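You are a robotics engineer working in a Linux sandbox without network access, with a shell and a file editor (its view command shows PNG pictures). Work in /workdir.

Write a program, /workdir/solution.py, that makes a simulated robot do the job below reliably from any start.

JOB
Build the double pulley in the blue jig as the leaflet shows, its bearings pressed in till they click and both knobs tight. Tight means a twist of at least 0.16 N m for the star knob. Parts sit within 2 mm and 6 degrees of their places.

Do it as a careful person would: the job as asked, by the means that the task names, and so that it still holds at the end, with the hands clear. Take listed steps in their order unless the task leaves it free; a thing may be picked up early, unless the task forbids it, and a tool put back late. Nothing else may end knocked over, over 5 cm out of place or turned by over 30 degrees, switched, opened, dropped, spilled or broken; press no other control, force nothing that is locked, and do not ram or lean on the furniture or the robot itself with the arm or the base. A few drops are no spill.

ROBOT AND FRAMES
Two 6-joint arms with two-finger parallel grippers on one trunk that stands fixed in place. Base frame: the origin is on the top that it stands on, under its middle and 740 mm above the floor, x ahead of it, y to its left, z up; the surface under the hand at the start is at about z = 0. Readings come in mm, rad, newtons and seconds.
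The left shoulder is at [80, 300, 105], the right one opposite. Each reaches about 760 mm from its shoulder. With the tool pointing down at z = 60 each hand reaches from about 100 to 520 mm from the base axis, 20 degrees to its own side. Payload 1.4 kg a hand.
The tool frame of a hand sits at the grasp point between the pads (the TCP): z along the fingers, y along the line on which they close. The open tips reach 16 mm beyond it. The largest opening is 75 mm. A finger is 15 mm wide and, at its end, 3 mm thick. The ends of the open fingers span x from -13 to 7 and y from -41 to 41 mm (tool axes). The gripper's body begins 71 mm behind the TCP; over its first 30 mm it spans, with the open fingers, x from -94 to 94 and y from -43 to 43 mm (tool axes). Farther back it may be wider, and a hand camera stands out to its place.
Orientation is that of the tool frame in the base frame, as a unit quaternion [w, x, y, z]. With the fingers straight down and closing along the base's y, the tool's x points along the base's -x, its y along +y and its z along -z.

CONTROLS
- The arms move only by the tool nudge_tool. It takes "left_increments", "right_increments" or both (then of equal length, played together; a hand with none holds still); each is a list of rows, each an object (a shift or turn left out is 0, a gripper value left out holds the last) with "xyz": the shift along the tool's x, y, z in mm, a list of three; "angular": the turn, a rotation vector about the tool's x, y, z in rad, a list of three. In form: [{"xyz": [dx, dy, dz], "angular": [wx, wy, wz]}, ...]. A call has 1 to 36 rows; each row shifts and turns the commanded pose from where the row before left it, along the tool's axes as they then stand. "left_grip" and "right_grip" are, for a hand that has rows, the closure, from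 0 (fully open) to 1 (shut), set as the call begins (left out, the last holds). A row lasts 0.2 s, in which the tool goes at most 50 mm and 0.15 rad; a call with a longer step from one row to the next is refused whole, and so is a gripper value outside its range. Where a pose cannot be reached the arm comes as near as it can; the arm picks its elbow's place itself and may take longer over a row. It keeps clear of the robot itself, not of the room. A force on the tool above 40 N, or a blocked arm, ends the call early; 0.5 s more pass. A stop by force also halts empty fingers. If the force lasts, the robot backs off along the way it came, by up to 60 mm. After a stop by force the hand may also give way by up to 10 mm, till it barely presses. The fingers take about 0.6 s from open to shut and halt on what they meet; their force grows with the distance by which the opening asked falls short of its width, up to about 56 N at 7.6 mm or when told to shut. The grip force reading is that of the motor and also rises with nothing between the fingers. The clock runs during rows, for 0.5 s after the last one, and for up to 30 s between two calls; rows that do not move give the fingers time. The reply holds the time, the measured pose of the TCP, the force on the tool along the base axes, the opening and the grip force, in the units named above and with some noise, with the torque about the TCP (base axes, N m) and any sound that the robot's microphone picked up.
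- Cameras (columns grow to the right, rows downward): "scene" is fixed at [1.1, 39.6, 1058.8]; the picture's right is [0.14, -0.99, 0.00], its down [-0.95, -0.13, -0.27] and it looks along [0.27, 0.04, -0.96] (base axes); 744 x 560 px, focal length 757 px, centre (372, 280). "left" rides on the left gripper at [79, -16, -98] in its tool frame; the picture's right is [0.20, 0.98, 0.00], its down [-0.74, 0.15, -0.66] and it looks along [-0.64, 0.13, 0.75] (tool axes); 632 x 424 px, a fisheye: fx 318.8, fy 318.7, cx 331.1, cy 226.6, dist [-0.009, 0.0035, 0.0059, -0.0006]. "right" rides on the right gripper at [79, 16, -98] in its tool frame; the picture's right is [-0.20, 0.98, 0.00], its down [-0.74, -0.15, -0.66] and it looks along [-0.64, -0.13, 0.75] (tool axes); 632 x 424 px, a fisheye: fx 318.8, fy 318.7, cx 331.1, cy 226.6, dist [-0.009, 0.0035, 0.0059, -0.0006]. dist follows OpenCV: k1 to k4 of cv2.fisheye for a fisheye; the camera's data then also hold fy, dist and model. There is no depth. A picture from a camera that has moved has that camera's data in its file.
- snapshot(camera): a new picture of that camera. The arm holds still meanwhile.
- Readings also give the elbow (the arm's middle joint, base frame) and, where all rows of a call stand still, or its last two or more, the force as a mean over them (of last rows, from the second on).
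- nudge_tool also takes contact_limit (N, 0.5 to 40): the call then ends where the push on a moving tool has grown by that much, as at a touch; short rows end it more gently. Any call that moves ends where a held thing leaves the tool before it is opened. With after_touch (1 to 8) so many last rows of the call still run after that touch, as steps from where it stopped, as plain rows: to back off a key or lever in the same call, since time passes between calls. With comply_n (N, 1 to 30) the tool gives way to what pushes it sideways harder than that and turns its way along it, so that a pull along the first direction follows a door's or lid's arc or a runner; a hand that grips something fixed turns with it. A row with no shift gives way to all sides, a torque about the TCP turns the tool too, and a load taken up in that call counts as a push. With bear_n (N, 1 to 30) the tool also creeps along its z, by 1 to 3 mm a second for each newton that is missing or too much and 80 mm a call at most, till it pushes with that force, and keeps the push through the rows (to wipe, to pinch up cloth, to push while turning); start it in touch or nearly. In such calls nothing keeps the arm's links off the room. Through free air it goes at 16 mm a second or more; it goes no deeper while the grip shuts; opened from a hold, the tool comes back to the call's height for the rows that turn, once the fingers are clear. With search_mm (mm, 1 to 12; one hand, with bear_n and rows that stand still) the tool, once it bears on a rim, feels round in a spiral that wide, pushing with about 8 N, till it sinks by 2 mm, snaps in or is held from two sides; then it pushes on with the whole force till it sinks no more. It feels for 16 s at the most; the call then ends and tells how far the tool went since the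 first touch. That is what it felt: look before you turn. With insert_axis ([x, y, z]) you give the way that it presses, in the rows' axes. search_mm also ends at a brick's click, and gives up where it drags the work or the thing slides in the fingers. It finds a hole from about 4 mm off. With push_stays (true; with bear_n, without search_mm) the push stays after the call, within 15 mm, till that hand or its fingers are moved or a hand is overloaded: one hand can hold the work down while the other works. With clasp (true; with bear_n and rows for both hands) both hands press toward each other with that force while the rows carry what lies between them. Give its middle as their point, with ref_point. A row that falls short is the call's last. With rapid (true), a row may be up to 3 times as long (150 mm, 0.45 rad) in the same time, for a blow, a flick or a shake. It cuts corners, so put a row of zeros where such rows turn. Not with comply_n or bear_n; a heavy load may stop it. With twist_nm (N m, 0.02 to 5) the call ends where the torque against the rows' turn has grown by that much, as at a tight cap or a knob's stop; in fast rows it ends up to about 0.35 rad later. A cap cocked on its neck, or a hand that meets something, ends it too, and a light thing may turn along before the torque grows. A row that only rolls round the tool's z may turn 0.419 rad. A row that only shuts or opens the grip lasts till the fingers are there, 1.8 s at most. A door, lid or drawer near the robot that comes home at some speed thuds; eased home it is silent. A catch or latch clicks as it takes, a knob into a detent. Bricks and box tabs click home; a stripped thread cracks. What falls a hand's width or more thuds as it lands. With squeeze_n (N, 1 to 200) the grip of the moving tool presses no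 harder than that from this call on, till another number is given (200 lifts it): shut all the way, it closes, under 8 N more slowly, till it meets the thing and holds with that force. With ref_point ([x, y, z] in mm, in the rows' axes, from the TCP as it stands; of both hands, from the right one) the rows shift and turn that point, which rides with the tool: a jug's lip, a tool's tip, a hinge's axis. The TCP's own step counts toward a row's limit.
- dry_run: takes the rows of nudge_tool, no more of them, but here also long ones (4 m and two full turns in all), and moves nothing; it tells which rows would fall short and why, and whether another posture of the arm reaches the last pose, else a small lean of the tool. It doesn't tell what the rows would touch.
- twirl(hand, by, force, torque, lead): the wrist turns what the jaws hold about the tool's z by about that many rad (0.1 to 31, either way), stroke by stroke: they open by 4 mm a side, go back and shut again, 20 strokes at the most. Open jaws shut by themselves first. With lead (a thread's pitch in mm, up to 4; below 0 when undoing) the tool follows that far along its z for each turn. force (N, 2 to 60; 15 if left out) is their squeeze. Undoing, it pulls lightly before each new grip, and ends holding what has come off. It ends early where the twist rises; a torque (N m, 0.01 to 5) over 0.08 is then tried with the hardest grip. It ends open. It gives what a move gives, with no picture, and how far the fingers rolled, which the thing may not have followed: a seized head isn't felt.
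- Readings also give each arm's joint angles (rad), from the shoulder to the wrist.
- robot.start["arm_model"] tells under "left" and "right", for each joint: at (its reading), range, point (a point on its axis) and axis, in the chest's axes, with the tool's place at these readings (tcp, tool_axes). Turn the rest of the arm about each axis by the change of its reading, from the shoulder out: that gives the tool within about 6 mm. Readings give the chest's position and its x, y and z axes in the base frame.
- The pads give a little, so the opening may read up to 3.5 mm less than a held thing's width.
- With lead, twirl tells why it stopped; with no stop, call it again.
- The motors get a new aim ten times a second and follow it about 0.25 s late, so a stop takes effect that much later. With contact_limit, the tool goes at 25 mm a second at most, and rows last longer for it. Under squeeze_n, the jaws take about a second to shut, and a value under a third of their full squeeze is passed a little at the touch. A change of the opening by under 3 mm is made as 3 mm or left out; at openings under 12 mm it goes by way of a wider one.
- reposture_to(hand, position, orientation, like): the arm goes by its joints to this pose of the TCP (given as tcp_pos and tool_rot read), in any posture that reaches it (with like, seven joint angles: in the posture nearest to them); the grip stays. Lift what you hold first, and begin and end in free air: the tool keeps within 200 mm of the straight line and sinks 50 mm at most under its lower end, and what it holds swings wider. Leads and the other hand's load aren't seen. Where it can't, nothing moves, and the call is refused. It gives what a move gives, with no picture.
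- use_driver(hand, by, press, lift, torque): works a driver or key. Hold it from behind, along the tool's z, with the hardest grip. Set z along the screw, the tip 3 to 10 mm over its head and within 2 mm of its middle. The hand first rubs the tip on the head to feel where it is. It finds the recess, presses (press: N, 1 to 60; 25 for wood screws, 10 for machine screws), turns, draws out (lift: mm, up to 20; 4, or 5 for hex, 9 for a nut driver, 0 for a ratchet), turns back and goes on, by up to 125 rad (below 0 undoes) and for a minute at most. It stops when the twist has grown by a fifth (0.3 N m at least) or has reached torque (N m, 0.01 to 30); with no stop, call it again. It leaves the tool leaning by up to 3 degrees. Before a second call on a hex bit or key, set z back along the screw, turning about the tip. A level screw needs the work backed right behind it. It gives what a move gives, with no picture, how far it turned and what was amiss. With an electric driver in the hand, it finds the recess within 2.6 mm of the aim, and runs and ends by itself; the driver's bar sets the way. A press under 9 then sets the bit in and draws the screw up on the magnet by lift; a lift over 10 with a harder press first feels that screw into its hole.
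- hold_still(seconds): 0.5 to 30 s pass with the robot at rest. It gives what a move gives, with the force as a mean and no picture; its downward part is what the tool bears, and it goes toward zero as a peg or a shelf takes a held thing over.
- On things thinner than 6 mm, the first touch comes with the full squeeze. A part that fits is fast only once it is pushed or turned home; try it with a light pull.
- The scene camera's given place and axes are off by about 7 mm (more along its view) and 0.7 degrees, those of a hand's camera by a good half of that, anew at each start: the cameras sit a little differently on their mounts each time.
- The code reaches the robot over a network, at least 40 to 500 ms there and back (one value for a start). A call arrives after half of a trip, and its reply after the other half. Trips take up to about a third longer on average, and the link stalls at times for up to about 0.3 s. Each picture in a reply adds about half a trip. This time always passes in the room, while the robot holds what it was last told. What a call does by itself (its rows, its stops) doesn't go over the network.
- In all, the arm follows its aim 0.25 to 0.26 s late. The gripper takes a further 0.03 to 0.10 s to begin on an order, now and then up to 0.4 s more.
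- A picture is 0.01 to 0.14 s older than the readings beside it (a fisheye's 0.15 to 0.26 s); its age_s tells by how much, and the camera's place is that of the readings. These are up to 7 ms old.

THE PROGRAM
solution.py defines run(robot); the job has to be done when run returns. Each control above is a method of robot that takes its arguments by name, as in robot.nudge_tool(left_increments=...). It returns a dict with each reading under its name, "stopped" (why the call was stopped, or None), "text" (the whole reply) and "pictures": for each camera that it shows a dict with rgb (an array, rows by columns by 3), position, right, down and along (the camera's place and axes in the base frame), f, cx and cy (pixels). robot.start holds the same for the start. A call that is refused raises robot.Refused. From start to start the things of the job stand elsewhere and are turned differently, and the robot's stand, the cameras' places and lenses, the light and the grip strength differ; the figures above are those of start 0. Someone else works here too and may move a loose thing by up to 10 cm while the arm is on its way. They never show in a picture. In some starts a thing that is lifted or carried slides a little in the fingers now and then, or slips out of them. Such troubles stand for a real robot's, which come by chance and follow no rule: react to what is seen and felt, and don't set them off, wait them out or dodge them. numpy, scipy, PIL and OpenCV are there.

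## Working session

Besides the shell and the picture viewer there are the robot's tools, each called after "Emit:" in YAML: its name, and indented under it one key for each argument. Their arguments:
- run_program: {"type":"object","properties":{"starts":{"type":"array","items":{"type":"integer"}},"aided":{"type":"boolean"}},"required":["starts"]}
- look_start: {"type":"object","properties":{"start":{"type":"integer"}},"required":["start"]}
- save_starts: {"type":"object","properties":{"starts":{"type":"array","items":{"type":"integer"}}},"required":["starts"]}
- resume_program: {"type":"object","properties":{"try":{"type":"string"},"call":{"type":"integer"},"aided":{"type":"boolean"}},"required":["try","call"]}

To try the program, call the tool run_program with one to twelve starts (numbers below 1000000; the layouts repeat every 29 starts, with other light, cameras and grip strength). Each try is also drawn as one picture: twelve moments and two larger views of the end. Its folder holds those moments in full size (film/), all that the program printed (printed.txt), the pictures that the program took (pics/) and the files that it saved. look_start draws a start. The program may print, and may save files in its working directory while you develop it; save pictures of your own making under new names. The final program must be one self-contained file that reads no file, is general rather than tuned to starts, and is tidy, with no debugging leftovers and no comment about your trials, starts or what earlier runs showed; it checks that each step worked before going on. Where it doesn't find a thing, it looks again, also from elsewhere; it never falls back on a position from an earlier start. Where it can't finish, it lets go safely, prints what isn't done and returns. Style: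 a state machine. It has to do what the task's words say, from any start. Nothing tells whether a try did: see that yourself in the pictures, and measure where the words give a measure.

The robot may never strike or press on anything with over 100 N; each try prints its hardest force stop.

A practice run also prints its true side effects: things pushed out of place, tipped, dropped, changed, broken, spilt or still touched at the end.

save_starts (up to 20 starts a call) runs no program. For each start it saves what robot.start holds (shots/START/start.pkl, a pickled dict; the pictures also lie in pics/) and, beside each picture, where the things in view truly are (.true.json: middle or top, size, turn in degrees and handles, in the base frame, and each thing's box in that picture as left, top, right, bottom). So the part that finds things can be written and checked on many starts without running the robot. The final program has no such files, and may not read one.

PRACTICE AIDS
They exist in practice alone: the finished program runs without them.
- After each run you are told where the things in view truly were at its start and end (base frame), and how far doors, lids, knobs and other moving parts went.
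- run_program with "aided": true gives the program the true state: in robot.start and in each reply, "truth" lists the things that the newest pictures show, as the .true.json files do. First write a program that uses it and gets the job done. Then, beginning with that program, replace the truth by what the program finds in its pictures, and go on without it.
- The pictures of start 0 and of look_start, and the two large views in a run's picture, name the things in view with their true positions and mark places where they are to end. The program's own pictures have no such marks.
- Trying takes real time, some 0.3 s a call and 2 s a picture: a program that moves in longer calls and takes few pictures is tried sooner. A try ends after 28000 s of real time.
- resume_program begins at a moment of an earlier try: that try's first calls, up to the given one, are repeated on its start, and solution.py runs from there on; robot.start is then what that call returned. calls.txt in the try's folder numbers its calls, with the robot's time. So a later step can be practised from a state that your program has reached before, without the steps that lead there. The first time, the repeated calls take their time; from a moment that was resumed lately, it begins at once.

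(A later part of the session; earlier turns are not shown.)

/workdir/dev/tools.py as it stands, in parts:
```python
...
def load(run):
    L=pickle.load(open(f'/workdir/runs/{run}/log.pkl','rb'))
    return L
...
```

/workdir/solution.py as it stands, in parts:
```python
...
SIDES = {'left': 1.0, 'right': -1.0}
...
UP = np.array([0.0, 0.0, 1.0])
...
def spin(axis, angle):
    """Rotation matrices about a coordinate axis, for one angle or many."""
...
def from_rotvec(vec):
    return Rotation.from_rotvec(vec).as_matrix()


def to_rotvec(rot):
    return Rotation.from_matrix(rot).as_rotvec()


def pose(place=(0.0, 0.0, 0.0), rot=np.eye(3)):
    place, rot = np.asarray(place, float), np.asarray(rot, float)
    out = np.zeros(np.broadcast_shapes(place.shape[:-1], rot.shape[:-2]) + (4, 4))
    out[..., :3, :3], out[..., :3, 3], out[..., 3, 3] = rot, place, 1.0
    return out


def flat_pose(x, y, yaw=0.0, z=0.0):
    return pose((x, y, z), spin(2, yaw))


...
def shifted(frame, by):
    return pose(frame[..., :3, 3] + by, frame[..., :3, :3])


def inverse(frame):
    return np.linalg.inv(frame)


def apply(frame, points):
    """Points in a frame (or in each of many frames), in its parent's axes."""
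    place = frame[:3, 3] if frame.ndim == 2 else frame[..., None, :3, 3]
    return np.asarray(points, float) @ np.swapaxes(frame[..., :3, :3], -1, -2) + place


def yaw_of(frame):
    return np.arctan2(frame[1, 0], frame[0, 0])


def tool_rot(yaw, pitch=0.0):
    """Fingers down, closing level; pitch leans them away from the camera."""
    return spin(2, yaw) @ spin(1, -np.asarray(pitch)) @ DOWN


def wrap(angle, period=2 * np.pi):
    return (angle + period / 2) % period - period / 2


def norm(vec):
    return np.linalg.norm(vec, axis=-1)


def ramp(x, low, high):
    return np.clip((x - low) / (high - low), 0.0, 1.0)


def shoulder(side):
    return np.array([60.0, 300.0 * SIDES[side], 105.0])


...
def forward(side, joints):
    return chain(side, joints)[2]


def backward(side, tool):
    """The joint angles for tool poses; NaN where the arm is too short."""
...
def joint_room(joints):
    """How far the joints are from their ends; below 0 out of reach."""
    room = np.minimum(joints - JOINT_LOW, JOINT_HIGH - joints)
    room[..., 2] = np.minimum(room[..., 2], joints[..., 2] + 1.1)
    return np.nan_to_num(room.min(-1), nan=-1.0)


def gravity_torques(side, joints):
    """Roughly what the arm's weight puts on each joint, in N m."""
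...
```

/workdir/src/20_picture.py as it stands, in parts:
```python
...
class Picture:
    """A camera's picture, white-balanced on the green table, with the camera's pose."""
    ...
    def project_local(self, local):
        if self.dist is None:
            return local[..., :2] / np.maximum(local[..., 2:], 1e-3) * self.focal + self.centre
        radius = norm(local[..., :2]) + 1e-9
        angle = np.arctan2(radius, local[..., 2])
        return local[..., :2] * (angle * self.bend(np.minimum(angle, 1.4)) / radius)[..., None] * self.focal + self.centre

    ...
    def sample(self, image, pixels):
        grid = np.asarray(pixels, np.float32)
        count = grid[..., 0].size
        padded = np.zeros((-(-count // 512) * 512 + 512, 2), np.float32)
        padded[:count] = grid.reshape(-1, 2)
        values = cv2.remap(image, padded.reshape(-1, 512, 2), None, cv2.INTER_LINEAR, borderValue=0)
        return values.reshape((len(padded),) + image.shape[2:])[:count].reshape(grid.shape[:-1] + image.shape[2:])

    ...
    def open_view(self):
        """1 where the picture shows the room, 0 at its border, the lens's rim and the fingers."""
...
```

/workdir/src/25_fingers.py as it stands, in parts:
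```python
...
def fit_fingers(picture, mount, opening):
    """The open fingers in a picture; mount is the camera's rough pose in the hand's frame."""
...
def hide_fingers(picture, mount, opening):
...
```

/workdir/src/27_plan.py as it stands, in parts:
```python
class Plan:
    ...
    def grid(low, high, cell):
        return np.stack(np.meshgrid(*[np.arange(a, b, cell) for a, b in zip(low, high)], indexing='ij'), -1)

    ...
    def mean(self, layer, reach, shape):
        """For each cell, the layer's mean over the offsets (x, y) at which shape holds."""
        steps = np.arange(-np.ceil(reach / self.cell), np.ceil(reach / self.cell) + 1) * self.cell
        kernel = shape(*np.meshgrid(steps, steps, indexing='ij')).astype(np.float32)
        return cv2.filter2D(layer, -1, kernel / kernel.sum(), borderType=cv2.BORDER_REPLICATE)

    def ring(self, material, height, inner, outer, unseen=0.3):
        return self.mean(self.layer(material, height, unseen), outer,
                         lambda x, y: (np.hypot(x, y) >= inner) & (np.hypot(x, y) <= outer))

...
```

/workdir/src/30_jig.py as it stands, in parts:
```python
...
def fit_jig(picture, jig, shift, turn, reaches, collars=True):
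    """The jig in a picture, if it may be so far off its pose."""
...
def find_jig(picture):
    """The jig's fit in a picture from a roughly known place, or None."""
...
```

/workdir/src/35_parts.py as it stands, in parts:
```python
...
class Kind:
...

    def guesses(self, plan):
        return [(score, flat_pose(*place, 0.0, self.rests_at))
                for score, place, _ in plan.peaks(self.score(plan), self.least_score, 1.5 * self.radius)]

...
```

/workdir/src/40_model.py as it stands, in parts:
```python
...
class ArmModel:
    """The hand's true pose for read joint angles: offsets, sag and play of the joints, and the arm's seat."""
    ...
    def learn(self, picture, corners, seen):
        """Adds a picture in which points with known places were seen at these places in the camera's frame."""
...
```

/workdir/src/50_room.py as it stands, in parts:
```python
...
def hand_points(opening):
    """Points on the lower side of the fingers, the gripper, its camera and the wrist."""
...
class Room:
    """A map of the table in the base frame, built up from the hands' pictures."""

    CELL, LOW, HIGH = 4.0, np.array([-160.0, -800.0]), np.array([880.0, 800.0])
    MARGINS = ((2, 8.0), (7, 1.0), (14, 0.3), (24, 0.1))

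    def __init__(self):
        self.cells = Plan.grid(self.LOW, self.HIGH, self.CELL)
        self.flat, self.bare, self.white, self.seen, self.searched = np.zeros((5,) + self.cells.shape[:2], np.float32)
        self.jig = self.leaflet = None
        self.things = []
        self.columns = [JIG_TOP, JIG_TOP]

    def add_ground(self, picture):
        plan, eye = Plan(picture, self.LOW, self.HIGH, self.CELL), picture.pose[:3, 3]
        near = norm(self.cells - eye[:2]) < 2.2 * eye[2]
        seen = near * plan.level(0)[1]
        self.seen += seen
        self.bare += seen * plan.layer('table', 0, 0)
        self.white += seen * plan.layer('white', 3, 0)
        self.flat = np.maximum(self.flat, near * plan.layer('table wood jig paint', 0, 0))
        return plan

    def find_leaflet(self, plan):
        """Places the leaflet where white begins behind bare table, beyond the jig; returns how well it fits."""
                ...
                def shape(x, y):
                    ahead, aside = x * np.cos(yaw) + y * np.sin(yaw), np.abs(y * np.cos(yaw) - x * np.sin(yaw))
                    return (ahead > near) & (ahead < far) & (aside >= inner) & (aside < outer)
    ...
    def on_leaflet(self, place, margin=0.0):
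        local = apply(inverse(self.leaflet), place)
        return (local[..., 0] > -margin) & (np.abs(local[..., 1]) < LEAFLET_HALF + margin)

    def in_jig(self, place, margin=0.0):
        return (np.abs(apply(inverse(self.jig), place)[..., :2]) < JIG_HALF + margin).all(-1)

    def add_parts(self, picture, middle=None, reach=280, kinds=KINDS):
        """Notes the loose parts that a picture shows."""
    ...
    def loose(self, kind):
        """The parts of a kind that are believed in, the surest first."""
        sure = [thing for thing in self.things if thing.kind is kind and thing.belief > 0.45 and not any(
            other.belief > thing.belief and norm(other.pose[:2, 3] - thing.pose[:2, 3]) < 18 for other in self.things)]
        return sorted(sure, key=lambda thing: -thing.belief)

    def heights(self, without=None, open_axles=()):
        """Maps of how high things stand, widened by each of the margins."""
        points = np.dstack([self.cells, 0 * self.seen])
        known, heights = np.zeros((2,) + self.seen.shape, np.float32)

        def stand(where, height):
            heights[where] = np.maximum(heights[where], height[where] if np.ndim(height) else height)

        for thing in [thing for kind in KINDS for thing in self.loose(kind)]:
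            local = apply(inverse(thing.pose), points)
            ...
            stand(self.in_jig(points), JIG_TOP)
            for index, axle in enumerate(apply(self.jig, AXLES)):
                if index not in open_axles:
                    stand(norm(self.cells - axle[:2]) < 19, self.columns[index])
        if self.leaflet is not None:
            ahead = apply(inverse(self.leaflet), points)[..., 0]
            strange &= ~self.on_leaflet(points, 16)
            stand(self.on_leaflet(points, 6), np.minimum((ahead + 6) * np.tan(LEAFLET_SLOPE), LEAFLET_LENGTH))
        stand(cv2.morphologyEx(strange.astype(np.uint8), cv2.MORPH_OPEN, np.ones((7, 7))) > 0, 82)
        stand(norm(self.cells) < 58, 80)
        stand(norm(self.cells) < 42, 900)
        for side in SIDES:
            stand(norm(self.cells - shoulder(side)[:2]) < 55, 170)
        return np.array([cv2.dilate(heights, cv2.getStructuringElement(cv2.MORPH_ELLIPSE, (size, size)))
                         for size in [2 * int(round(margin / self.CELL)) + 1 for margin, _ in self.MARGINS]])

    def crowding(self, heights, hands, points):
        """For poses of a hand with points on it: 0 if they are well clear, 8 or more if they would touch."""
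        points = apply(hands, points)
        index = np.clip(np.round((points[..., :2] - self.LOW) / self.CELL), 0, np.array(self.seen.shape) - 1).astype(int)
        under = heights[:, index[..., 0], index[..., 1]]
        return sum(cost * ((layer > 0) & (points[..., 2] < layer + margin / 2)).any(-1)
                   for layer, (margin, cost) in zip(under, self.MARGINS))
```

View /workdir/tmp/a.png

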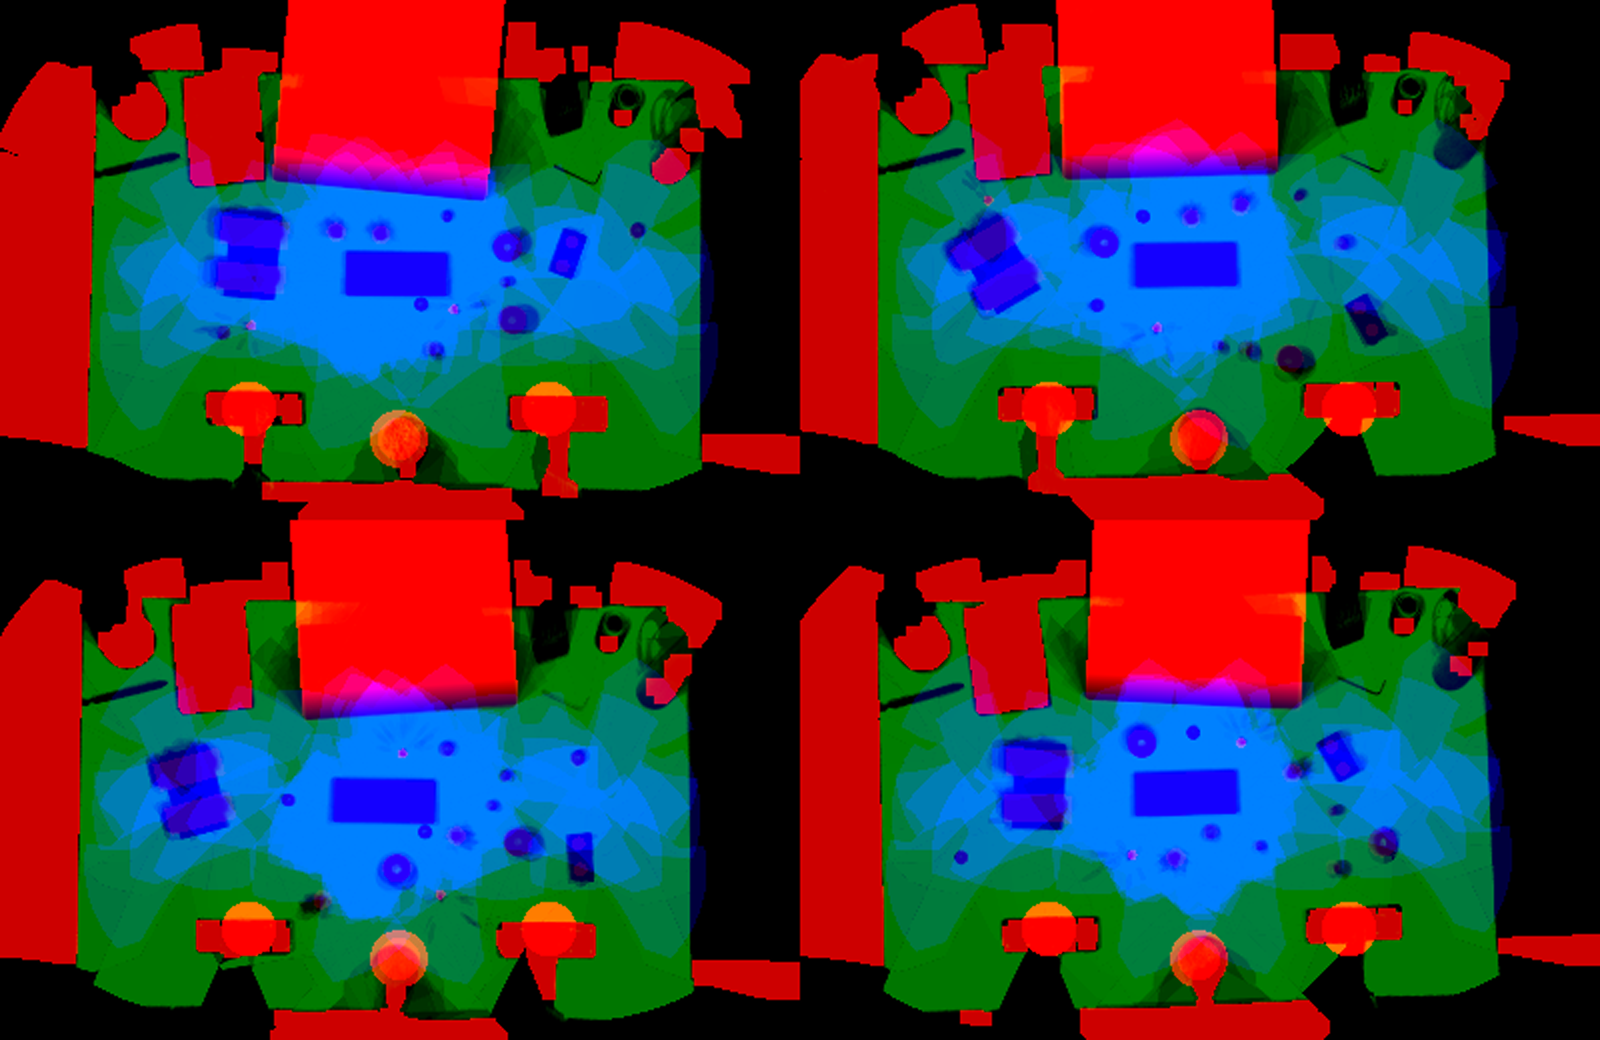

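```bash
cd /workdir; python - <<'E'
s=open('/workdir/src/50_room.py').read()
s=s.replace("MARGINS = ((2, 8.0), (7, 1.0), (14, 0.3), (24, 0.1))","MARGINS = ((2, 8.0), (7, 1.0), (14, 0.3), (24, 0.1), (8, 1.5))")
s=s.replace("        self.columns = [JIG_TOP, JIG_TOP]\n","        self.columns = [JIG_TOP, JIG_TOP]\n        self.shoulders = {side: shoulder(side)[:2] for side in SIDES}\n")
a=s.index("        stand(cv2.morphologyEx(strange");b=s.index("    def crowding")
s=s[:a]+"""        post = np.mean(list(self.shoulders.values()), 0) - [60, 0]
        stand(norm(self.cells - post) < 58, 80)
        stand(norm(self.cells - post) < 42, 900)
        for place in self.shoulders.values():
            stand(norm(self.cells - place) < 52, 170)
        clutter = np.float32(82) * cv2.morphologyEx(strange.astype(np.uint8), cv2.MORPH_OPEN, np.ones((7, 7)))
        sizes = [2 * round(margin / self.CELL) + 1 for margin, _ in self.MARGINS]
        return np.array([cv2.dilate(layer, cv2.getStructuringElement(cv2.MORPH_ELLIPSE, (size, size)))
                         for layer, size in zip([heights] * (len(sizes) - 1) + [clutter], sizes)])

"""+s[b:]
s=s.replace('"""Maps of how high things stand, widened by each of the margins."""','"""Maps of how high things stand, widened by each of the margins; the last is of unknown clutter."""')
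open('/workdir/src/50_room.py','w').write(s)
E
cat > src/45_arm.py <<'E'
# ----------------------------------------------------------------------------
# An arm: moves to true poses, grips and looks.
# ----------------------------------------------------------------------------

FULL_OPENING = 75.0
TIP_POINT = np.array([0.0, 0.0, TIP])


class Setback(Exception):
    """A step did not work."""


def turn_between(first, second):
    return np.arccos(np.clip(((first[..., :3, :3] * second[..., :3, :3]).sum((-1, -2)) - 1) / 2, -1, 1))


class Arm:
    def __init__(self, robot, side):
        self.robot, self.side = robot, side
        self.joints, self.play = None, np.zeros(2)
        self.read(robot.start)
        self.model = ArmModel(side, inverse(self.tool) @ Picture(robot.start['pictures'][side]).pose)
        self.load = None

    def read(self, reply):
        w, x, y, z = reply[self.side + '_tool_rot']
        self.tool = pose(reply[self.side + '_tcp_pos'], Rotation.from_quat([x, y, z, w]).as_matrix())
        self.opening = reply[self.side + '_gripper_width']
        self.force = np.array(reply[self.side + '_wrist_force'])
        self.torque = np.array(reply[self.side + '_ft_torque'])
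        self.stopped, self.text = reply['stopped'], reply['text']
        self.passes(backward(self.side, self.tool))

    def passes(self, joints):
        """Keeps track of the side on which the first and the last joint have taken up their play."""
        if self.joints is not None:
            self.play = np.clip(self.play + (joints - self.joints)[[0, 5]] / 0.0018, -1, 1)
        self.joints = joints

    @property
    def hand(self):
        return self.model.hand(self.joints, self.play)

    def room(self, hands):
        return joint_room(self.model.joints(hands))

    def within_reach(self, hands):
        """These poses, leaning away from the shoulder about the fingertips as far as the joints need it."""
        tips = apply(hands, TIP_POINT[None])[..., 0, :]
        outward = (tips - shoulder(self.side)) * [1, 1, 0]
        axis = np.cross(outward / norm(outward)[..., None], UP)
        result, room = hands.copy(), self.room(hands)
        for lean in np.arange(0.04, 1.0, 0.04):
            if np.all(room > 0.05):
                break
            rot = from_rotvec(lean * axis) @ hands[..., :3, :3]
            leaning = pose(tips - TIP * rot[..., 2], rot)
            better = (room <= 0.05) & (self.room(leaning) > room)
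            result = np.where(better[..., None, None], leaning, result)
            room = self.room(result)
        return result

    def send(self, path, opening=None, still=0, **options):
        """Runs through joint angles, as steps from where the arm is read to be."""
        tools = np.concatenate([self.tool[None], forward(self.side, np.reshape(path, (-1, 6)))])
        rows = [{'xyz': step[:3, 3].tolist(), 'angular': to_rotvec(step[:3, :3]).tolist()}
                for step in inverse(tools[:-1]) @ tools[1:]] + [{}] * still
        if opening is not None:
            options[self.side + '_grip'] = float(np.clip(1 - opening / FULL_OPENING, 0, 1))
        for first in range(0, len(rows), 36):
            reply = self.robot.nudge_tool(**{self.side + '_increments': rows[first:first + 36]}, **options)
            if not reply['stopped']:
                for joints in path[first:first + 36][:-1] if len(path) > 3 else ():
                    self.passes(joints)
            self.read(reply)
            if self.stopped:
                break

    def glide(self, waypoints, opening=None):
        """Goes through free air by way of these joint angles, starting and ending gently."""
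        corners = np.vstack([self.joints, waypoints])
        dense = np.vstack([np.linspace(a, b, 20, endpoint=False) for a, b in zip(corners, corners[1:])] + [corners[-1]])
        tools = forward(self.side, dense)
        effort = np.max([norm(np.diff(tools[:, :3, 3], axis=0)) / 36, turn_between(tools[:-1], tools[1:]) / 0.115,
                         np.abs(np.diff(dense, axis=0)).max(1) / 0.14], 0)
        spent = np.concatenate([[0], np.cumsum(effort + 1e-6)])
        shares = np.cumsum([0.5] + [1.0] * int(spent[-1]) + [0.5, 0.2])
        path = np.stack([np.interp(shares / shares[-1] * spent[-1], spent, column) for column in dense.T], 1)
        self.send(path, opening)
        if self.stopped:
            raise Setback('the %s arm was stopped on its way' % self.side)

    def line(self, target, step):
        """Joint angles along the straight line to a true pose, at most step apart."""
        start = self.hand
        turn, shift = to_rotvec(start[:3, :3].T @ target[:3, :3]), target[:3, 3] - start[:3, 3]
        count = int(np.ceil(max(norm(shift) / step, norm(turn) / 0.11, 0.5)))
        shares = np.arange(1, count + 1)[:, None] / count
        hands = pose(start[:3, 3] + shares * shift, start[:3, :3] @ from_rotvec(shares * turn))
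        moves = (self.model.joints(target, self.play) - self.joints)[[0, 5]]
        path = self.model.joints(hands, np.where(np.abs(moves) > 0.0006, np.sign(moves), self.play))
        if joint_room(path).min() < -0.02:
            raise Setback('out of the %s arm\'s reach' % self.side)
        return path

    def off(self, target):
        """How far the fingertips are from where a pose has them, turns counted in."""
        return norm(apply(self.hand, TIP_POINT) - apply(target, TIP_POINT)) + 20 * turn_between(self.hand, target)

    def move(self, target, within=2.0, step=20.0, tries=3, opening=None, **options):
        """Goes straight to a true pose, and corrects till it is that near or something stops it."""
        for _ in range(tries):
            self.send(self.line(target, step), opening, **options)
            opening = None
            if self.stopped or self.off(target) < within:
                break

    def set_jaws(self, opening, **options):
        self.send(np.zeros((0, 6)), opening, 1, **options)

    def look(self):
        picture = Picture(self.robot.snapshot(camera=self.side)['pictures'][self.side])
        picture.joints, picture.play, picture.opening = self.joints, self.play, self.opening
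        return self.place_picture(picture)

    def place_picture(self, picture):
        """Sets a picture's pose and hidden part by what is known of the arm by now."""
        picture.pose = self.model.hand(picture.joints, picture.play) @ self.model.mount
        picture.hidden[:] = 0
        hide_fingers(picture, self.model.mount, picture.opening)
        return picture

    def find_fingers(self, pictures):
        """Finds the camera's true seat on the hand from pictures of the open fingers."""
        for picture in pictures:
            picture.hidden[:] = 0
        fits = [fit_fingers(picture, self.model.mount, picture.opening) for picture in pictures]
        shifts = [fit.x for fit in fits if fit.share > max(0.45, 0.8 * max(other.share for other in fits))]
        if not shifts:
            raise Setback('the %s fingers do not show' % self.side)
        self.model.mount = pose(-np.median(shifts, 0)) @ self.model.mount

    def tucked(self, swing, roll=0.0, radius=230.0):
        """A high pose near the shoulder; swing and roll count outward from straight ahead."""
        swing, roll = SIDES[self.side] * np.asarray(swing), SIDES[self.side] * np.asarray(roll)
        place = np.stack([radius * np.cos(swing), radius * np.sin(swing), 55 + 0 * swing], -1) + shoulder(self.side)
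        return pose(place, tool_rot(swing + roll))


E
cat > src/60_survey.py <<'E'
# ----------------------------------------------------------------------------
# The workplace: both arms, their ways through the room, and looking round.
# ----------------------------------------------------------------------------

TRAVEL_HEIGHT = 88.0


def mesh(*ranges):
    return [grid.ravel() for grid in np.meshgrid(*ranges, indexing='ij')]


class Workplace:
    def __init__(self, robot):
        self.room = Room()
        self.arms = [Arm(robot, side) for side in SIDES]
        self.parked = set()
        self.clear_views = {}

    def points(self, arm):
        """Points on a hand and on what it holds."""
        points = hand_points(max(arm.opening, 30))
        if arm.load is None:
            return points
        return np.vstack([points, apply(arm.load.pose, arm.load.kind.underside())])

    def fly(self, arm, target, opening=None):
        """Takes a hand to a high pose by the clearest of several ways."""
        self.parked.discard(arm.side)
        start, end = arm.joints, arm.model.joints(target)
        if joint_room(end) < -0.02:
            raise Setback('out of the %s arm\'s reach' % arm.side)
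        near = arm.model.joints(arm.tucked(0.0))
        raised = arm.model.joints(arm.within_reach(shifted(arm.model.hand((start + end) / 2), 45 * UP)))
        drawn_in = [np.concatenate([joints[:1], near[1:5], joints[5:]]) for joints in (start, end, (start + end) / 2)]
        ways = [[end], [raised, end], [drawn_in[2], end], [drawn_in[0], drawn_in[1], end]]
        heights, points, costs = self.room.heights(), self.points(arm), []
        for rank, way in enumerate(ways):
            corners = np.vstack([start] + way)
            hands = arm.model.hand(np.vstack([np.linspace(a, b, 24) for a, b in zip(corners, corners[1:])]))
            lowest = apply(hands, points)[..., 2].min(-1)
            dip = max(0.0, min(lowest[0], lowest[-1], 70.0) - 6 - lowest.min())
            reachable = joint_room(np.array(way)).min() > -0.02
            costs.append(self.room.crowding(heights, hands, points).max() + 0.05 * dip + 0.08 * rank if reachable else np.inf)
        note('fly', arm.side, np.array(costs))
        arm.glide(ways[int(np.argmin(costs))], opening)

    def above(self, arm, hand, overhang=0.0):
        """The pose at travelling height over a pose of the hand."""
        tips = apply(hand, TIP_POINT[None])[..., 0, 2]
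        return arm.within_reach(shifted(hand, np.maximum(TRAVEL_HEIGHT + overhang - tips, 0)[..., None] * UP))

    def rise(self, arm):
        """Lifts a hand straight up to travelling height, leaning only where it must."""
        hand = arm.hand
        lowest = apply(hand, self.points(arm))[:, 2].min()
        if lowest < TRAVEL_HEIGHT - 12:
            lifts = np.linspace(0, TRAVEL_HEIGHT - 5 - lowest, 8)[1:]
            arm.glide(arm.model.joints(arm.within_reach(shifted(hand, lifts[:, None] * UP))))

    def park(self, arm):
        if arm.side not in self.parked:
            self.rise(arm)
            self.fly(arm, arm.tucked(0.35, 0.0, 215))
            self.parked.add(arm.side)

    def make_way_for(self, arm):
        for other in self.arms:
            if other is not arm:
                self.park(other)

    def shows(self, arm, hands, points):
        """For poses of the open hand, which points its camera would show."""
        picture, view = self.clear_views[arm.side]
        local = apply(inverse(hands @ arm.model.mount), points)
        return picture.sample(view, picture.project_local(local)) > 0.9

    def free(self, arm, hands):
        """Those of the poses that the open hand reaches with room to spare."""
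        hands = hands[arm.room(hands) > 0.06]
        return hands[self.room.crowding(self.room.heights(), hands, hand_points(FULL_OPENING)) < 0.05]

    def sight_jig(self, arm, picture, known):
        """Learns the arm's errors from the jig, if the picture shows all its sides."""
        fit = fit_jig(picture, self.room.jig, 8, 0.04, (20, 12, 7, 4)) if known else None
        if fit is None or fit.sides.min() < 6 or fit.sides.sum() < 55:
            fit = find_jig(picture)
        if fit is not None:
            if self.room.jig is None:
                yaw = wrap(yaw_of(fit.pose), np.pi)
                self.room.jig = flat_pose(*fit.pose[:2, 3], yaw)
            corners = np.roll(JIG_CORNERS, 2 * (fit.pose[:2, 0] @ self.room.jig[:2, 0] < 0), 0)
            arm.model.learn(picture, apply(self.room.jig, JIG_CORNERS), apply(fit.local, corners))

    def first_look(self, arm):
        """Looks round from near the shoulder, till the fingers and the jig are found."""
        pictures = []
        for count, (swing, roll) in enumerate(((0.1, 0), (-0.5, 0), (-0.95, -0.2), (-0.75, -0.8), (-0.2, -0.5),
                                               (-1.2, 0.3), (-0.7, 0.5), (-1.1, -0.7), (0.4, 0)), 1):
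            self.fly(arm, arm.tucked(swing, roll), FULL_OPENING)
            pictures.append(arm.look())
            if count == 3:
                arm.find_fingers(pictures)
                view = arm.place_picture(pictures[0]).open_view()
                self.clear_views[arm.side] = pictures[0], cv2.erode(view, np.ones((21, 21)), borderValue=0)
            for picture in pictures if count == 3 else pictures[3:][-1:]:
                self.sight_jig(arm, arm.place_picture(picture), False)
            if len(arm.model.sights) >= 2 or (arm.model.sights and count >= 5):
                return [arm.place_picture(picture) for picture in pictures]
        raise Setback('the %s hand does not see the jig' % arm.side)

    def learn_arm(self, arm):
        """Looks at the jig in postures as unlike as possible."""
        yaw, pitch, height, back, aside = mesh(np.arange(-2.6, 2.7, 0.2), (-0.15, 0.05, 0.25, 0.45), (100, 130, 160),
                                               (-40, -10, 20, 50, 90, 140), (-40, 0, 40))
        offsets = np.stack([-back - 170 * np.tan(pitch), aside, height], -1)
        hands = self.free(arm, pose(self.room.jig[:3, 3] + (spin(2, yaw) @ offsets[..., None])[..., 0], tool_rot(yaw, pitch)))
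        rim = np.vstack([np.linspace(a, b, 6) for a, b in zip(JIG_CORNERS, np.roll(JIG_CORNERS, 1, 0))])
        shown = self.shows(arm, hands, apply(self.room.jig, rim)).reshape(-1, 4, 6).sum(-1)
        hands = hands[(shown.min(1) >= 3) & (shown.sum(1) >= 20)]

        def traits(joints):
            return np.concatenate([joints * [2, 2, 2, 2, 3, 1], gravity_torques(arm.side, joints)[..., 3:5] * 1.5], -1)

        choices, taken, pictures = traits(arm.model.joints(hands)), [sight[0] for sight in arm.model.sights], []
        picks = []
        for _ in range(min(6, len(hands))):
            picks.append(norm(choices[:, None] - traits(np.array(taken))).min(1).argmax())
            taken.append(arm.model.joints(hands[picks[-1]]))
        for pick in sorted(picks, key=lambda pick: choices[pick, 5] * SIDES[arm.side]):
            self.fly(arm, hands[pick])
            pictures.append(arm.look())
            self.sight_jig(arm, pictures[-1], True)
        note('learnt', arm.side, len(hands), arm.model.misfit, np.degrees(arm.model.terms[:12]), arm.model.terms[12:18])
        if len(arm.model.sights) < 4:
            raise Setback('the %s hand saw too little of the jig' % arm.side)
        return pictures

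    def survey(self):
        """Finds the jig and the leaflet, learns both arms' errors, and notes the parts seen on the way."""
        seen = []
        for arm in self.arms:
            self.park(arm)
        for arm in self.arms:
            self.make_way_for(arm)
            pictures = self.first_look(arm)
            for picture in pictures:
                plan = self.room.add_ground(picture)
            self.room.find_leaflet(plan)
            seen += [(arm, picture) for picture in pictures + self.learn_arm(arm)]
            self.room.shoulders[arm.side] = shoulder(arm.side)[:2] + arm.model.terms[12:14]
        self.room.forget_ground()
        for arm, picture in seen:
            plan = self.room.add_ground(arm.place_picture(picture))
        fit = self.room.find_leaflet(plan)
        note('jig', self.room.jig[:2, 3], yaw_of(self.room.jig), 'leaflet', fit, self.room.leaflet[:2, 3], yaw_of(self.room.leaflet))
        for _, picture in seen:
            self.room.add_parts(picture)

    def search(self, kinds, near=None):
        """Takes one more picture, of the part of the table that has been searched least, or round a place."""
        room, best = self.room, (0.0, None, None)
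        cells = np.dstack([room.cells, 10 + 0 * room.seen])[::5, ::5].reshape(-1, 3)
        reach = np.min([norm(cells[:, :2] - place) for place in room.shoulders.values()], 0)
        worth = (0.25 ** room.searched * (room.seen < 0.5) + 0.25 ** room.searched * (room.seen >= 0.5)
                 * cv2.dilate(room.bare / (room.seen + 0.01), np.ones((9, 9))))[::5, ::5].ravel()
        worth *= (reach > 90) * ramp(-reach, -720, -450) * (cells[:, 0] > 0) * ~room.on_leaflet(cells) * ~room.in_jig(cells)
        if near is not None:
            worth *= np.where(norm(cells[:, :2] - near[:2]) < 120, 1.0, 0.02)
        cells, worth = cells[worth > 1e-4], worth[worth > 1e-4]
        for arm in self.arms:
            swing, roll, radius = mesh(np.arange(-1.6, 1.3, 0.2), np.arange(-1.8, 1.9, 0.6), (190, 250, 310, 370, 430, 500))
            hands = self.free(arm, arm.within_reach(arm.tucked(swing, roll, radius)))
            hands = hands[hands[:, 1, 3] * SIDES[arm.side] > -60]
            eyes = (hands @ arm.model.mount)[:, None, :3, 3]
            close = norm(cells[:, :2] - eyes[..., :2]) < np.minimum(250, 1.15 * eyes[..., 2])
            gains = (self.shows(arm, hands, cells) * close) @ worth * (0.6 if arm.side in self.parked else 1.0)
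            if len(gains) and gains.max() > best[0]:
                best = gains.max(), arm, hands[gains.argmax()]
        _, arm, hand = best
        if arm is None:
            raise Setback('nowhere left to look')
        self.make_way_for(arm)
        self.rise(arm)
        self.fly(arm, hand, FULL_OPENING)
        picture = arm.look()
        room.add_ground(picture)
        room.add_parts(picture)


E
python - <<'E'
s=open('/workdir/src/50_room.py').read()
s=s.replace("""        self.flat, self.bare, self.white, self.seen, self.searched = np.zeros((5,) + self.cells.shape[:2], np.float32)
""","""        self.forget_ground()
""").replace("""    def add_ground(self, picture):""","""    def forget_ground(self):
        self.flat, self.bare, self.white, self.seen, self.searched = np.zeros((5,) + self.cells.shape[:2], np.float32)

    def add_ground(self, picture):""")
open('/workdir/src/50_room.py','w').write(s)
s=open('/workdir/src/35_parts.py').read()
s=s.replace("""    def guesses(self, plan):
        return [(score, flat_pose(*place, 0.0""","""    def underside(self):
        return ring(self.radius, 0.0, 8)

    def guesses(self, plan):
        return [(score, flat_pose(*place, 0.0""")
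s=s.replace("""    def guesses(self, plan):
        coarse""","""    def underside(self):
        return np.array([(x, y, 0.0) for x in (-66, -33, 0, 33, 66) for y in (-26, 26)])

    def guesses(self, plan):
        coarse""")
open('/workdir/src/35_parts.py','w').write(s)
E
cat > dev/rec.py <<'E'
# development only: records every call
import pickle as _pk, time as _tm, traceback as _tb, os as _os
class Recorder:
    def __init__(s,robot,n=0):
        s._r=robot;s.Refused=robot.Refused;s.start=robot.start;s.log=[];s.notes=open('notes.txt','w');s.n=n;s.truth=None
        s._add('start',{},robot.start)
    def __reduce__(s): return (int,())
    def _add(s,name,kw,r):
        r2={k:v for k,v in r.items() if k!='pictures'};r2['pictures']={}
        for c,p in r['pictures'].items():
            r2['pictures'][c]={k:v for k,v in p.items() if k!='rgb'};r2['pictures'][c]['png']=cv2.imencode('.jpg',p['rgb'],[cv2.IMWRITE_JPEG_QUALITY,97,cv2.IMWRITE_JPEG_SAMPLING_FACTOR,cv2.IMWRITE_JPEG_SAMPLING_FACTOR_444])[1]
        if r.get('truth'): s.truth=r['truth']
        s.log.append(dict(n=s.n,name=name,kw=kw,reply=r2,tags={}))
    def tag(s,**kw): s.log[-1]['tags'].update(kw)
    def note(s,*a):
        with np.printoptions(precision=2,suppress=True,linewidth=200): print(f'[{s.n}]',*[round(float(x),2) if isinstance(x,(float,np.floating)) else x for x in a],file=s.notes,flush=True)
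    def __getattr__(s,name):
        f=getattr(s._r,name)
        def call(**kw):
            s.n+=1
            try: r=f(**kw)
            except s.Refused as e: s.note('REFUSED',name,e);raise
            s._add(name,kw,r)
            extra=[l for l in r['text'].split('\n') if not l.startswith(('t:','left_','right_','chest','taken')) and 'joints allow' not in l]
            if extra or r['stopped']: s.note('  robot:',name,r['stopped'],' | '.join(extra))
            return r
        return call
    def save(s): _pk.dump(s.log,open('log.pkl','wb'))
REC=None
def note(*a):
    if REC: REC.note(*a)
def tag(**kw):
    if REC: REC.tag(**kw)
def watchdog(seconds):
    import threading,os,signal
    def late(*a): raise KeyboardInterrupt('watchdog')
    try: signal.signal(signal.SIGALRM,late);signal.alarm(int(seconds))
    except Exception: pass
    t=threading.Timer(seconds+60,lambda:os._exit(3));t.daemon=True;t.start()
class _P(_pk.Pickler):
    def persistent_id(s,o):
        if isinstance(o,Kind): return 'kind:'+o.name
        if isinstance(o,type) and globals().get(o.__name__) is o: return 'class:'+o.__name__
        if o is REC: return 'robot:'
class _U(_pk.Unpickler):
    def persistent_load(s,i):
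        k,n=i.split(':');return {x.name:x for x in KINDS}[n] if k=='kind' else globals()[n] if k=='class' else REC
def checkpoint(job,label):
    import gzip
    if REC:
        with gzip.open(f'ck_{REC.n}.pkl','wb',1) as f: _P(f).dump(job)
        note('CHECKPOINT',label)
def restore(path):
    import gzip
    return _U(gzip.open(path,'rb')).load()
def truths(*names):
    return [(t['name'][:6],t['centre'],t['foot_top_z'],t['yaw'],t['tilt']) for t in (REC.truth or []) if t['name'] in names] if REC else []
E
cat > build.py <<'E'
import glob,sys,re
src=''.join(open(f).read() for f in sorted(glob.glob('/workdir/src/*.py')))
main=open(sys.argv[1]).read()
out=src+open('/workdir/dev/rec.py').read()+'\n'+(f'RESUME={sys.argv[2:]!r}\n')+main
open('/workdir/solution.py','w').write(out);compile(out,'solution.py','exec')
E
cat > tmp/m1.py <<'E'
def run(robot):
    global REC
    watchdog(500);robot=REC=Recorder(robot)
    try:
        w=Workplace(robot);w.survey()
        for k in range(14):
            missing=[kind for kind in KINDS if len(w.room.loose(kind))<2];note('missing',[m.name for m in missing])
            if not missing: break
            w.search(missing)
        for k in KINDS: note(k.name,[(t.pose[:2,3].round(),round(float(t.belief),1)) for t in w.room.things if t.kind is k])
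        checkpoint(w,'surveyed');print(REC.n,k,_tm.process_time())
    except BaseException: print(_tb.format_exc()[-600:])
    robot.save()
E
python build.py tmp/m1.py
cat > dev/fake.py <<'E'
# kinematic stand-in for checking the code paths that need no pictures
E
rm dev/fake.py
```

```text
(no output)
```

Emit:
run_program:
  starts: [0,2,7]
  aided: true

```text
start 0: the program ran to its end; ended at 67 s after 39 calls; force stops 0; side effects: none; picture: runs/006_start0/film.png
truly, at the start (base frame, mm): side plate middle [230.0, 337.0, 18.0], turned -96.0 degrees; side plate middle [320.0, 328.0, 18.0], turned -96.0 degrees; axle bolt middle [249.0, 55.0, 26.0], turned -92.0 degrees; flanged bush middle [433.0, 69.0, 5.0], turned 40.0 degrees; pulley wheel middle [149.0, -153.0, 8.0], turned 150.0 degrees; spacer middle [341.0, -191.0, 4.0], turned 0.0 degrees; washer middle [294.0, -293.0, 17.0], turned -104.0 degrees; axle bolt middle [204.0, 12.0, 26.0], turned 99.0 degrees; flanged bush middle [441.0, 179.0, 5.0], turned 34.0 degrees; pulley wheel middle [433.0, -302.0, 8.0], turned 25.0 degrees; spacer middle [200.0, -82.0, 4.0], turned 4.0 degrees; washer middle [344.0, -306.0, 17.0], turned -104.0 degrees; ball bearing middle [257.0, -6.0, 5.0], turned -35.0 degrees; star knob middle [209.0, 121.0, 11.0], turned -172.0 degrees; ball bearing middle [399.0, -145.0, 5.0], turned 36.0 degrees; star knob middle [407.0, -29.0, 11.0], turned -101.0 degrees
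truly, at the end (base frame, mm): side plate middle [230.0, 337.0, 18.0], turned -96.0 degrees; side plate middle [320.0, 328.0, 18.0], turned -96.0 degrees; axle bolt middle [249.0, 55.0, 26.0], turned -92.0 degrees; flanged bush middle [433.0, 69.0, 5.0], turned 40.0 degrees; pulley wheel middle [149.0, -153.0, 8.0], turned 150.0 degrees; spacer middle [341.0, -191.0, 4.0], turned 0.0 degrees; axle bolt middle [204.0, 12.0, 26.0], turned 99.0 degrees; flanged bush middle [441.0, 179.0, 5.0], turned 34.0 degrees; pulley wheel middle [433.0, -302.0, 8.0], turned 25.0 degrees; spacer middle [200.0, -82.0, 4.0], turned 4.0 degrees; washer middle [344.0, -306.0, 17.0], turned -104.0 degrees; ball bearing middle [257.0, -6.0, 5.0], turned -35.0 degrees; star knob middle [209.0, 121.0, 11.0], turned -172.0 degrees; ball bearing middle [399.0, -145.0, 5.0], turned 36.0 degrees; star knob middle [407.0, -29.0, 11.0], turned -101.0 degrees; plate rest middle [275.0, 332.0, 8.0], turned -96.0 degrees
39 <<run_path>.Knob object at 0x7fa6e14d1550> 14.27057907

start 2: the program ran to its end; ended at 58 s after 41 calls; force stops 0; side effects: none; picture: runs/006_start2/film.png
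truly, at the start (base frame, mm): side plate middle [550.0, 380.0, 18.0], turned -123.0 degrees; side plate middle [626.0, 331.0, 18.0], turned -123.0 degrees; axle bolt middle [654.0, 243.0, 26.0], turned 13.0 degrees; flanged bush middle [702.0, 450.0, 5.0], turned -138.0 degrees; pulley wheel middle [241.0, 178.0, 8.0], turned 21.0 degrees; spacer middle [503.0, 134.0, 4.0], turned 52.0 degrees; washer middle [126.0, -91.0, 17.0], turned -133.0 degrees; axle bolt middle [399.0, 459.0, 26.0], turned -154.0 degrees; flanged bush middle [414.0, 298.0, 5.0], turned -27.0 degrees; pulley wheel middle [250.0, -16.0, 8.0], turned -107.0 degrees; spacer middle [69.0, -36.0, 4.0], turned 35.0 degrees; washer middle [164.0, -127.0, 17.0], turned -133.0 degrees; ball bearing middle [354.0, -20.0, 5.0], turned 173.0 degrees; star knob middle [534.0, 203.0, 11.0], turned -22.0 degrees; ball bearing middle [50.0, 100.0, 5.0], turned -180.0 degrees; star knob middle [481.0, 87.0, 11.0], turned 27.0 degrees
truly, at the end (base frame, mm): side plate middle [550.0, 380.0, 18.0], turned -123.0 degrees; side plate middle [626.0, 331.0, 18.0], turned -123.0 degrees; axle bolt middle [654.0, 243.0, 26.0], turned 13.0 degrees; flanged bush middle [702.0, 450.0, 5.0], turned -138.0 degrees; pulley wheel middle [241.0, 178.0, 8.0], turned 21.0 degrees; spacer middle [503.0, 134.0, 4.0], turned 52.0 degrees; washer middle [126.0, -91.0, 17.0], turned -133.0 degrees; axle bolt middle [399.0, 459.0, 26.0], turned -154.0 degrees; flanged bush middle [414.0, 298.0, 5.0], turned -27.0 degrees; pulley wheel middle [250.0, -16.0, 8.0], turned -107.0 degrees; spacer middle [69.0, -36.0, 4.0], turned 35.0 degrees; washer middle [164.0, -127.0, 17.0], turned -133.0 degrees; ball bearing middle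 [354.0, -20.0, 5.0], turned 173.0 degrees; star knob middle [534.0, 203.0, 11.0], turned -22.0 degrees; ball bearing middle [50.0, 100.0, 5.0], turned -180.0 degrees; star knob middle [481.0, 87.0, 11.0], turned 27.0 degrees
Traceback (most recent call last):
  File "solution.py", line 1351, in run
    w=Workplace(robot);w.survey()
                       ~~~~~~~~^^
  File "solution.py", line 1247, in survey
    seen += [(arm, picture) for picture in pictures + self.learn_arm(arm)]
                                                      ~~~~~~~~~~~~~~^^^^^
  File "solution.py", line 1228, in learn_arm
    self.fly(arm, hands[pick])
    ~~~~~~~~^^^^^^^^^^^^^^^^^^
  File "solution.py", line 1129, in fly
    raise Setback('out of the %s arm\'s reach' % arm.side)
<run_path>.Setback: out of the right arm's reach

start 7: the program ran to its end; ended at 98 s after 48 calls; force stops 0; side effects: none; picture: runs/006_start7/film.png
truly, at the start (base frame, mm): side plate middle [221.0, 386.0, 18.0], turned -72.0 degrees; side plate middle [306.0, 414.0, 18.0], turned -72.0 degrees; axle bolt middle [372.0, -89.0, 26.0], turned 115.0 degrees; flanged bush middle [443.0, 134.0, 5.0], turned 16.0 degrees; pulley wheel middle [411.0, -166.0, 8.0], turned -83.0 degrees; spacer middle [320.0, -96.0, 4.0], turned 98.0 degrees; washer middle [297.0, -283.0, 17.0], turned -70.0 degrees; axle bolt middle [443.0, 355.0, 26.0], turned 105.0 degrees; flanged bush middle [192.0, 35.0, 5.0], turned 49.0 degrees; pulley wheel middle [204.0, 214.0, 8.0], turned -153.0 degrees; spacer middle [119.0, 26.0, 4.0], turned -2.0 degrees; washer middle [346.0, -265.0, 17.0], turned -70.0 degrees; ball bearing middle [213.0, -176.0, 5.0], turned -11.0 degrees; star knob middle [152.0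, 116.0, 11.0], turned -7.0 degrees; ball bearing middle [571.0, -105.0, 5.0], turned -59.0 degrees; star knob middle [336.0, -29.0, 11.0], turned -115.0 degrees
truly, at the end (base frame, mm): side plate middle [221.0, 386.0, 18.0], turned -72.0 degrees; side plate middle [306.0, 414.0, 18.0], turned -72.0 degrees; axle bolt middle [372.0, -89.0, 26.0], turned 115.0 degrees; flanged bush middle [443.0, 134.0, 5.0], turned 16.0 degrees; pulley wheel middle [411.0, -166.0, 8.0], turned -83.0 degrees; spacer middle [320.0, -96.0, 4.0], turned 98.0 degrees; washer middle [297.0, -283.0, 17.0], turned -70.0 degrees; axle bolt middle [443.0, 355.0, 26.0], turned 105.0 degrees; flanged bush middle [192.0, 35.0, 5.0], turned 49.0 degrees; pulley wheel middle [204.0, 214.0, 8.0], turned -153.0 degrees; spacer middle [119.0, 26.0, 4.0], turned -2.0 degrees; washer middle [346.0, -265.0, 17.0], turned -70.0 degrees; ball bearing middle [213.0, -176.0, 5.0], turned -11.0 degrees; star knob middle [152.0, 116.0, 11.0], turned -7.0 degrees; ball bearing middle [571.0, -105.0, 5.0], turned -59.0 degrees; star knob middle [336.0, -29.0, 11.0], turned -115.0 degrees
48 <<run_path>.Knob object at 0x7f1d925a9550> 16.742907101
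```

```bash
cd /workdir; for s in 0 2 7; do grep -v "fly" runs/006_start$s/notes.txt | sed 's/array//g'| cut -c1-330; done; grep fly runs/006_start2/notes.txt | tail -8; head -5 runs/006_start0/calls.txt | cut -c1-200; du -sh runs/006_start0/*; df -h /workdir | tail -1
```

```text
[20] learnt left 937 [0.25 0.77 0.43 0.27 0.57 0.48 0.49 0.48] [-3.71  0.67 -0.88 -1.13  1.47  3.68  0.01  0.01  0.84  1.44  0.17  0.15] [-6.64 13.95  0.61 -0.47 -0.24 -0.53]
[39] learnt right 825 [0.32 0.4  0.26 0.21 0.42 0.4  0.27 0.25] [-2.82 -0.17 -0.11 -0.9  -1.65  1.86  0.05 -0.01  0.75  1.36  0.04  0.01] [-38.3   15.65   0.14  -0.3    0.07  -0.16]
[39] jig [312.15  21.07] -0.06 leaflet 0.91 [472. -20.] -0.11
[39] missing []
[39] axle bolt [(([188.,  15.]), 6.3), (([235.,  56.]), 7.7)]
[39] side plate [(([233., 340.]), 2.0), (([322., 326.]), 1.7)]
[39] flanged bush [(([433., 167.]), 4.9), (([419.,  59.]), 7.1)]
[39] pulley wheel [(([ 123., -147.]), 3.2), (([ 395., -312.]), 1.1)]
[39] ball bearing [(([239.,  -6.]), 8.7), (([ 371., -156.]), 3.1)]
[39] spacer [(([177., -78.]), 8.4), (([235.,  56.]), 0.4), (([188.,  13.]), 0.6), (([237.,  -4.]), 0.3), (([ 309., -195.]), 4.8)]
[39] washer [(([ 259., -294.]), 2.3), (([ 308., -310.]), 1.8)]
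[39] star knob [(([200., 123.]), 4.9), (([389., -35.]), 4.0)]
[39] CHECKPOINT surveyed
[20] learnt left 1277 [0.45 0.42 0.42 0.45 0.35 0.67 0.63 0.4 ] [ 1.48 -0.25  0.01  0.87  0.9  -1.9   0.05 -0.01  0.97  1.62  0.1   0.11] [  7.57 -12.36   0.34  -0.1    0.44  -0.55]
[20] learnt left 1341 [0.26 0.4  0.24 0.29 0.28 0.41 0.28 0.39 0.27] [-3.42  0.37 -0.77  0.98  0.69  3.44  0.04 -0.06  1.1   1.48  0.11 -0.01] [-0.65 12.37 -0.85 -0.24  0.03  0.04]
[39] learnt right 485 [0.23 0.25 0.26 0.23 0.34 0.27 0.28 0.27] [-2.87 -0.08 -0.37 -0.06 -0.51 -0.78  0.04  0.01  0.72  2.22  0.12 -0.  ] [-34.21  11.29  -0.25  -0.07   0.14   0.07]
[39] jig [317.06 120.61] -0.05 leaflet 0.89 [472. 132.] -0.05
[39] missing ['axle bolt']
[41] missing ['axle bolt']
[44] missing ['axle bolt']
[46] missing ['axle bolt']
[48] missing []
[48] axle bolt [(([443., 344.]), 1.0), (([347., -97.]), 3.0)]
[48] side plate [(([223., 387.]), 2.6), (([311., 410.]), 2.1)]
[48] flanged bush [(([432., 122.]), 4.6), (([176.,  37.]), 8.3)]
[48] pulley wheel [(([196., 217.]), 7.6), (([ 383., -175.]), 2.3)]
[48] ball bearing [(([ 187., -174.]), 2.7), (([ 541., -125.]), 0.9)]
[48] spacer [(([104.,  32.]), 6.9), (([352., -89.]), 0.1), (([ 298., -101.]), 4.0)]
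[48] washer [(([ 265., -285.]), 2.3), (([ 314., -269.]), 1.8)]
[48] star knob [(([139., 120.]), 4.6), (([317., -32.]), 4.1)]
[48] CHECKPOINT surveyed
[25] fly right [0.   0.08 0.16 0.24]
[27] fly right [0.   0.08 0.16 0.24]
[29] fly right [0.   0.08 0.16 0.24]
[31] fly right [0.   0.08 0.16 0.24]
[33] fly right [0.   0.08 0.16 0.24]
[35] fly right [0.   0.08 0.16 0.24]
[37] fly right [0.   0.08 0.16 0.24]
[39] fly right [0.   0.08 0.56 9.64]
1 2.1 s nudge_tool
2 4.3 s nudge_tool
3 6.0 s nudge_tool
4 6.2 s snapshot
5 8.7 s nudge_tool
4.0K	runs/006_start0/calls.txt
1.4M	runs/006_start0/ck_39.pkl
2.9M	runs/006_start0/film
1.4M	runs/006_start0/film.png
2.7M	runs/006_start0/log.pkl
4.0K	runs/006_start0/notes.txt
8.3M	runs/006_start0/pics
4.0K	runs/006_start0/printed.txt
68K	runs/006_start0/solution.py
/dev/vda        252G  2.4G   79G   3% /
```

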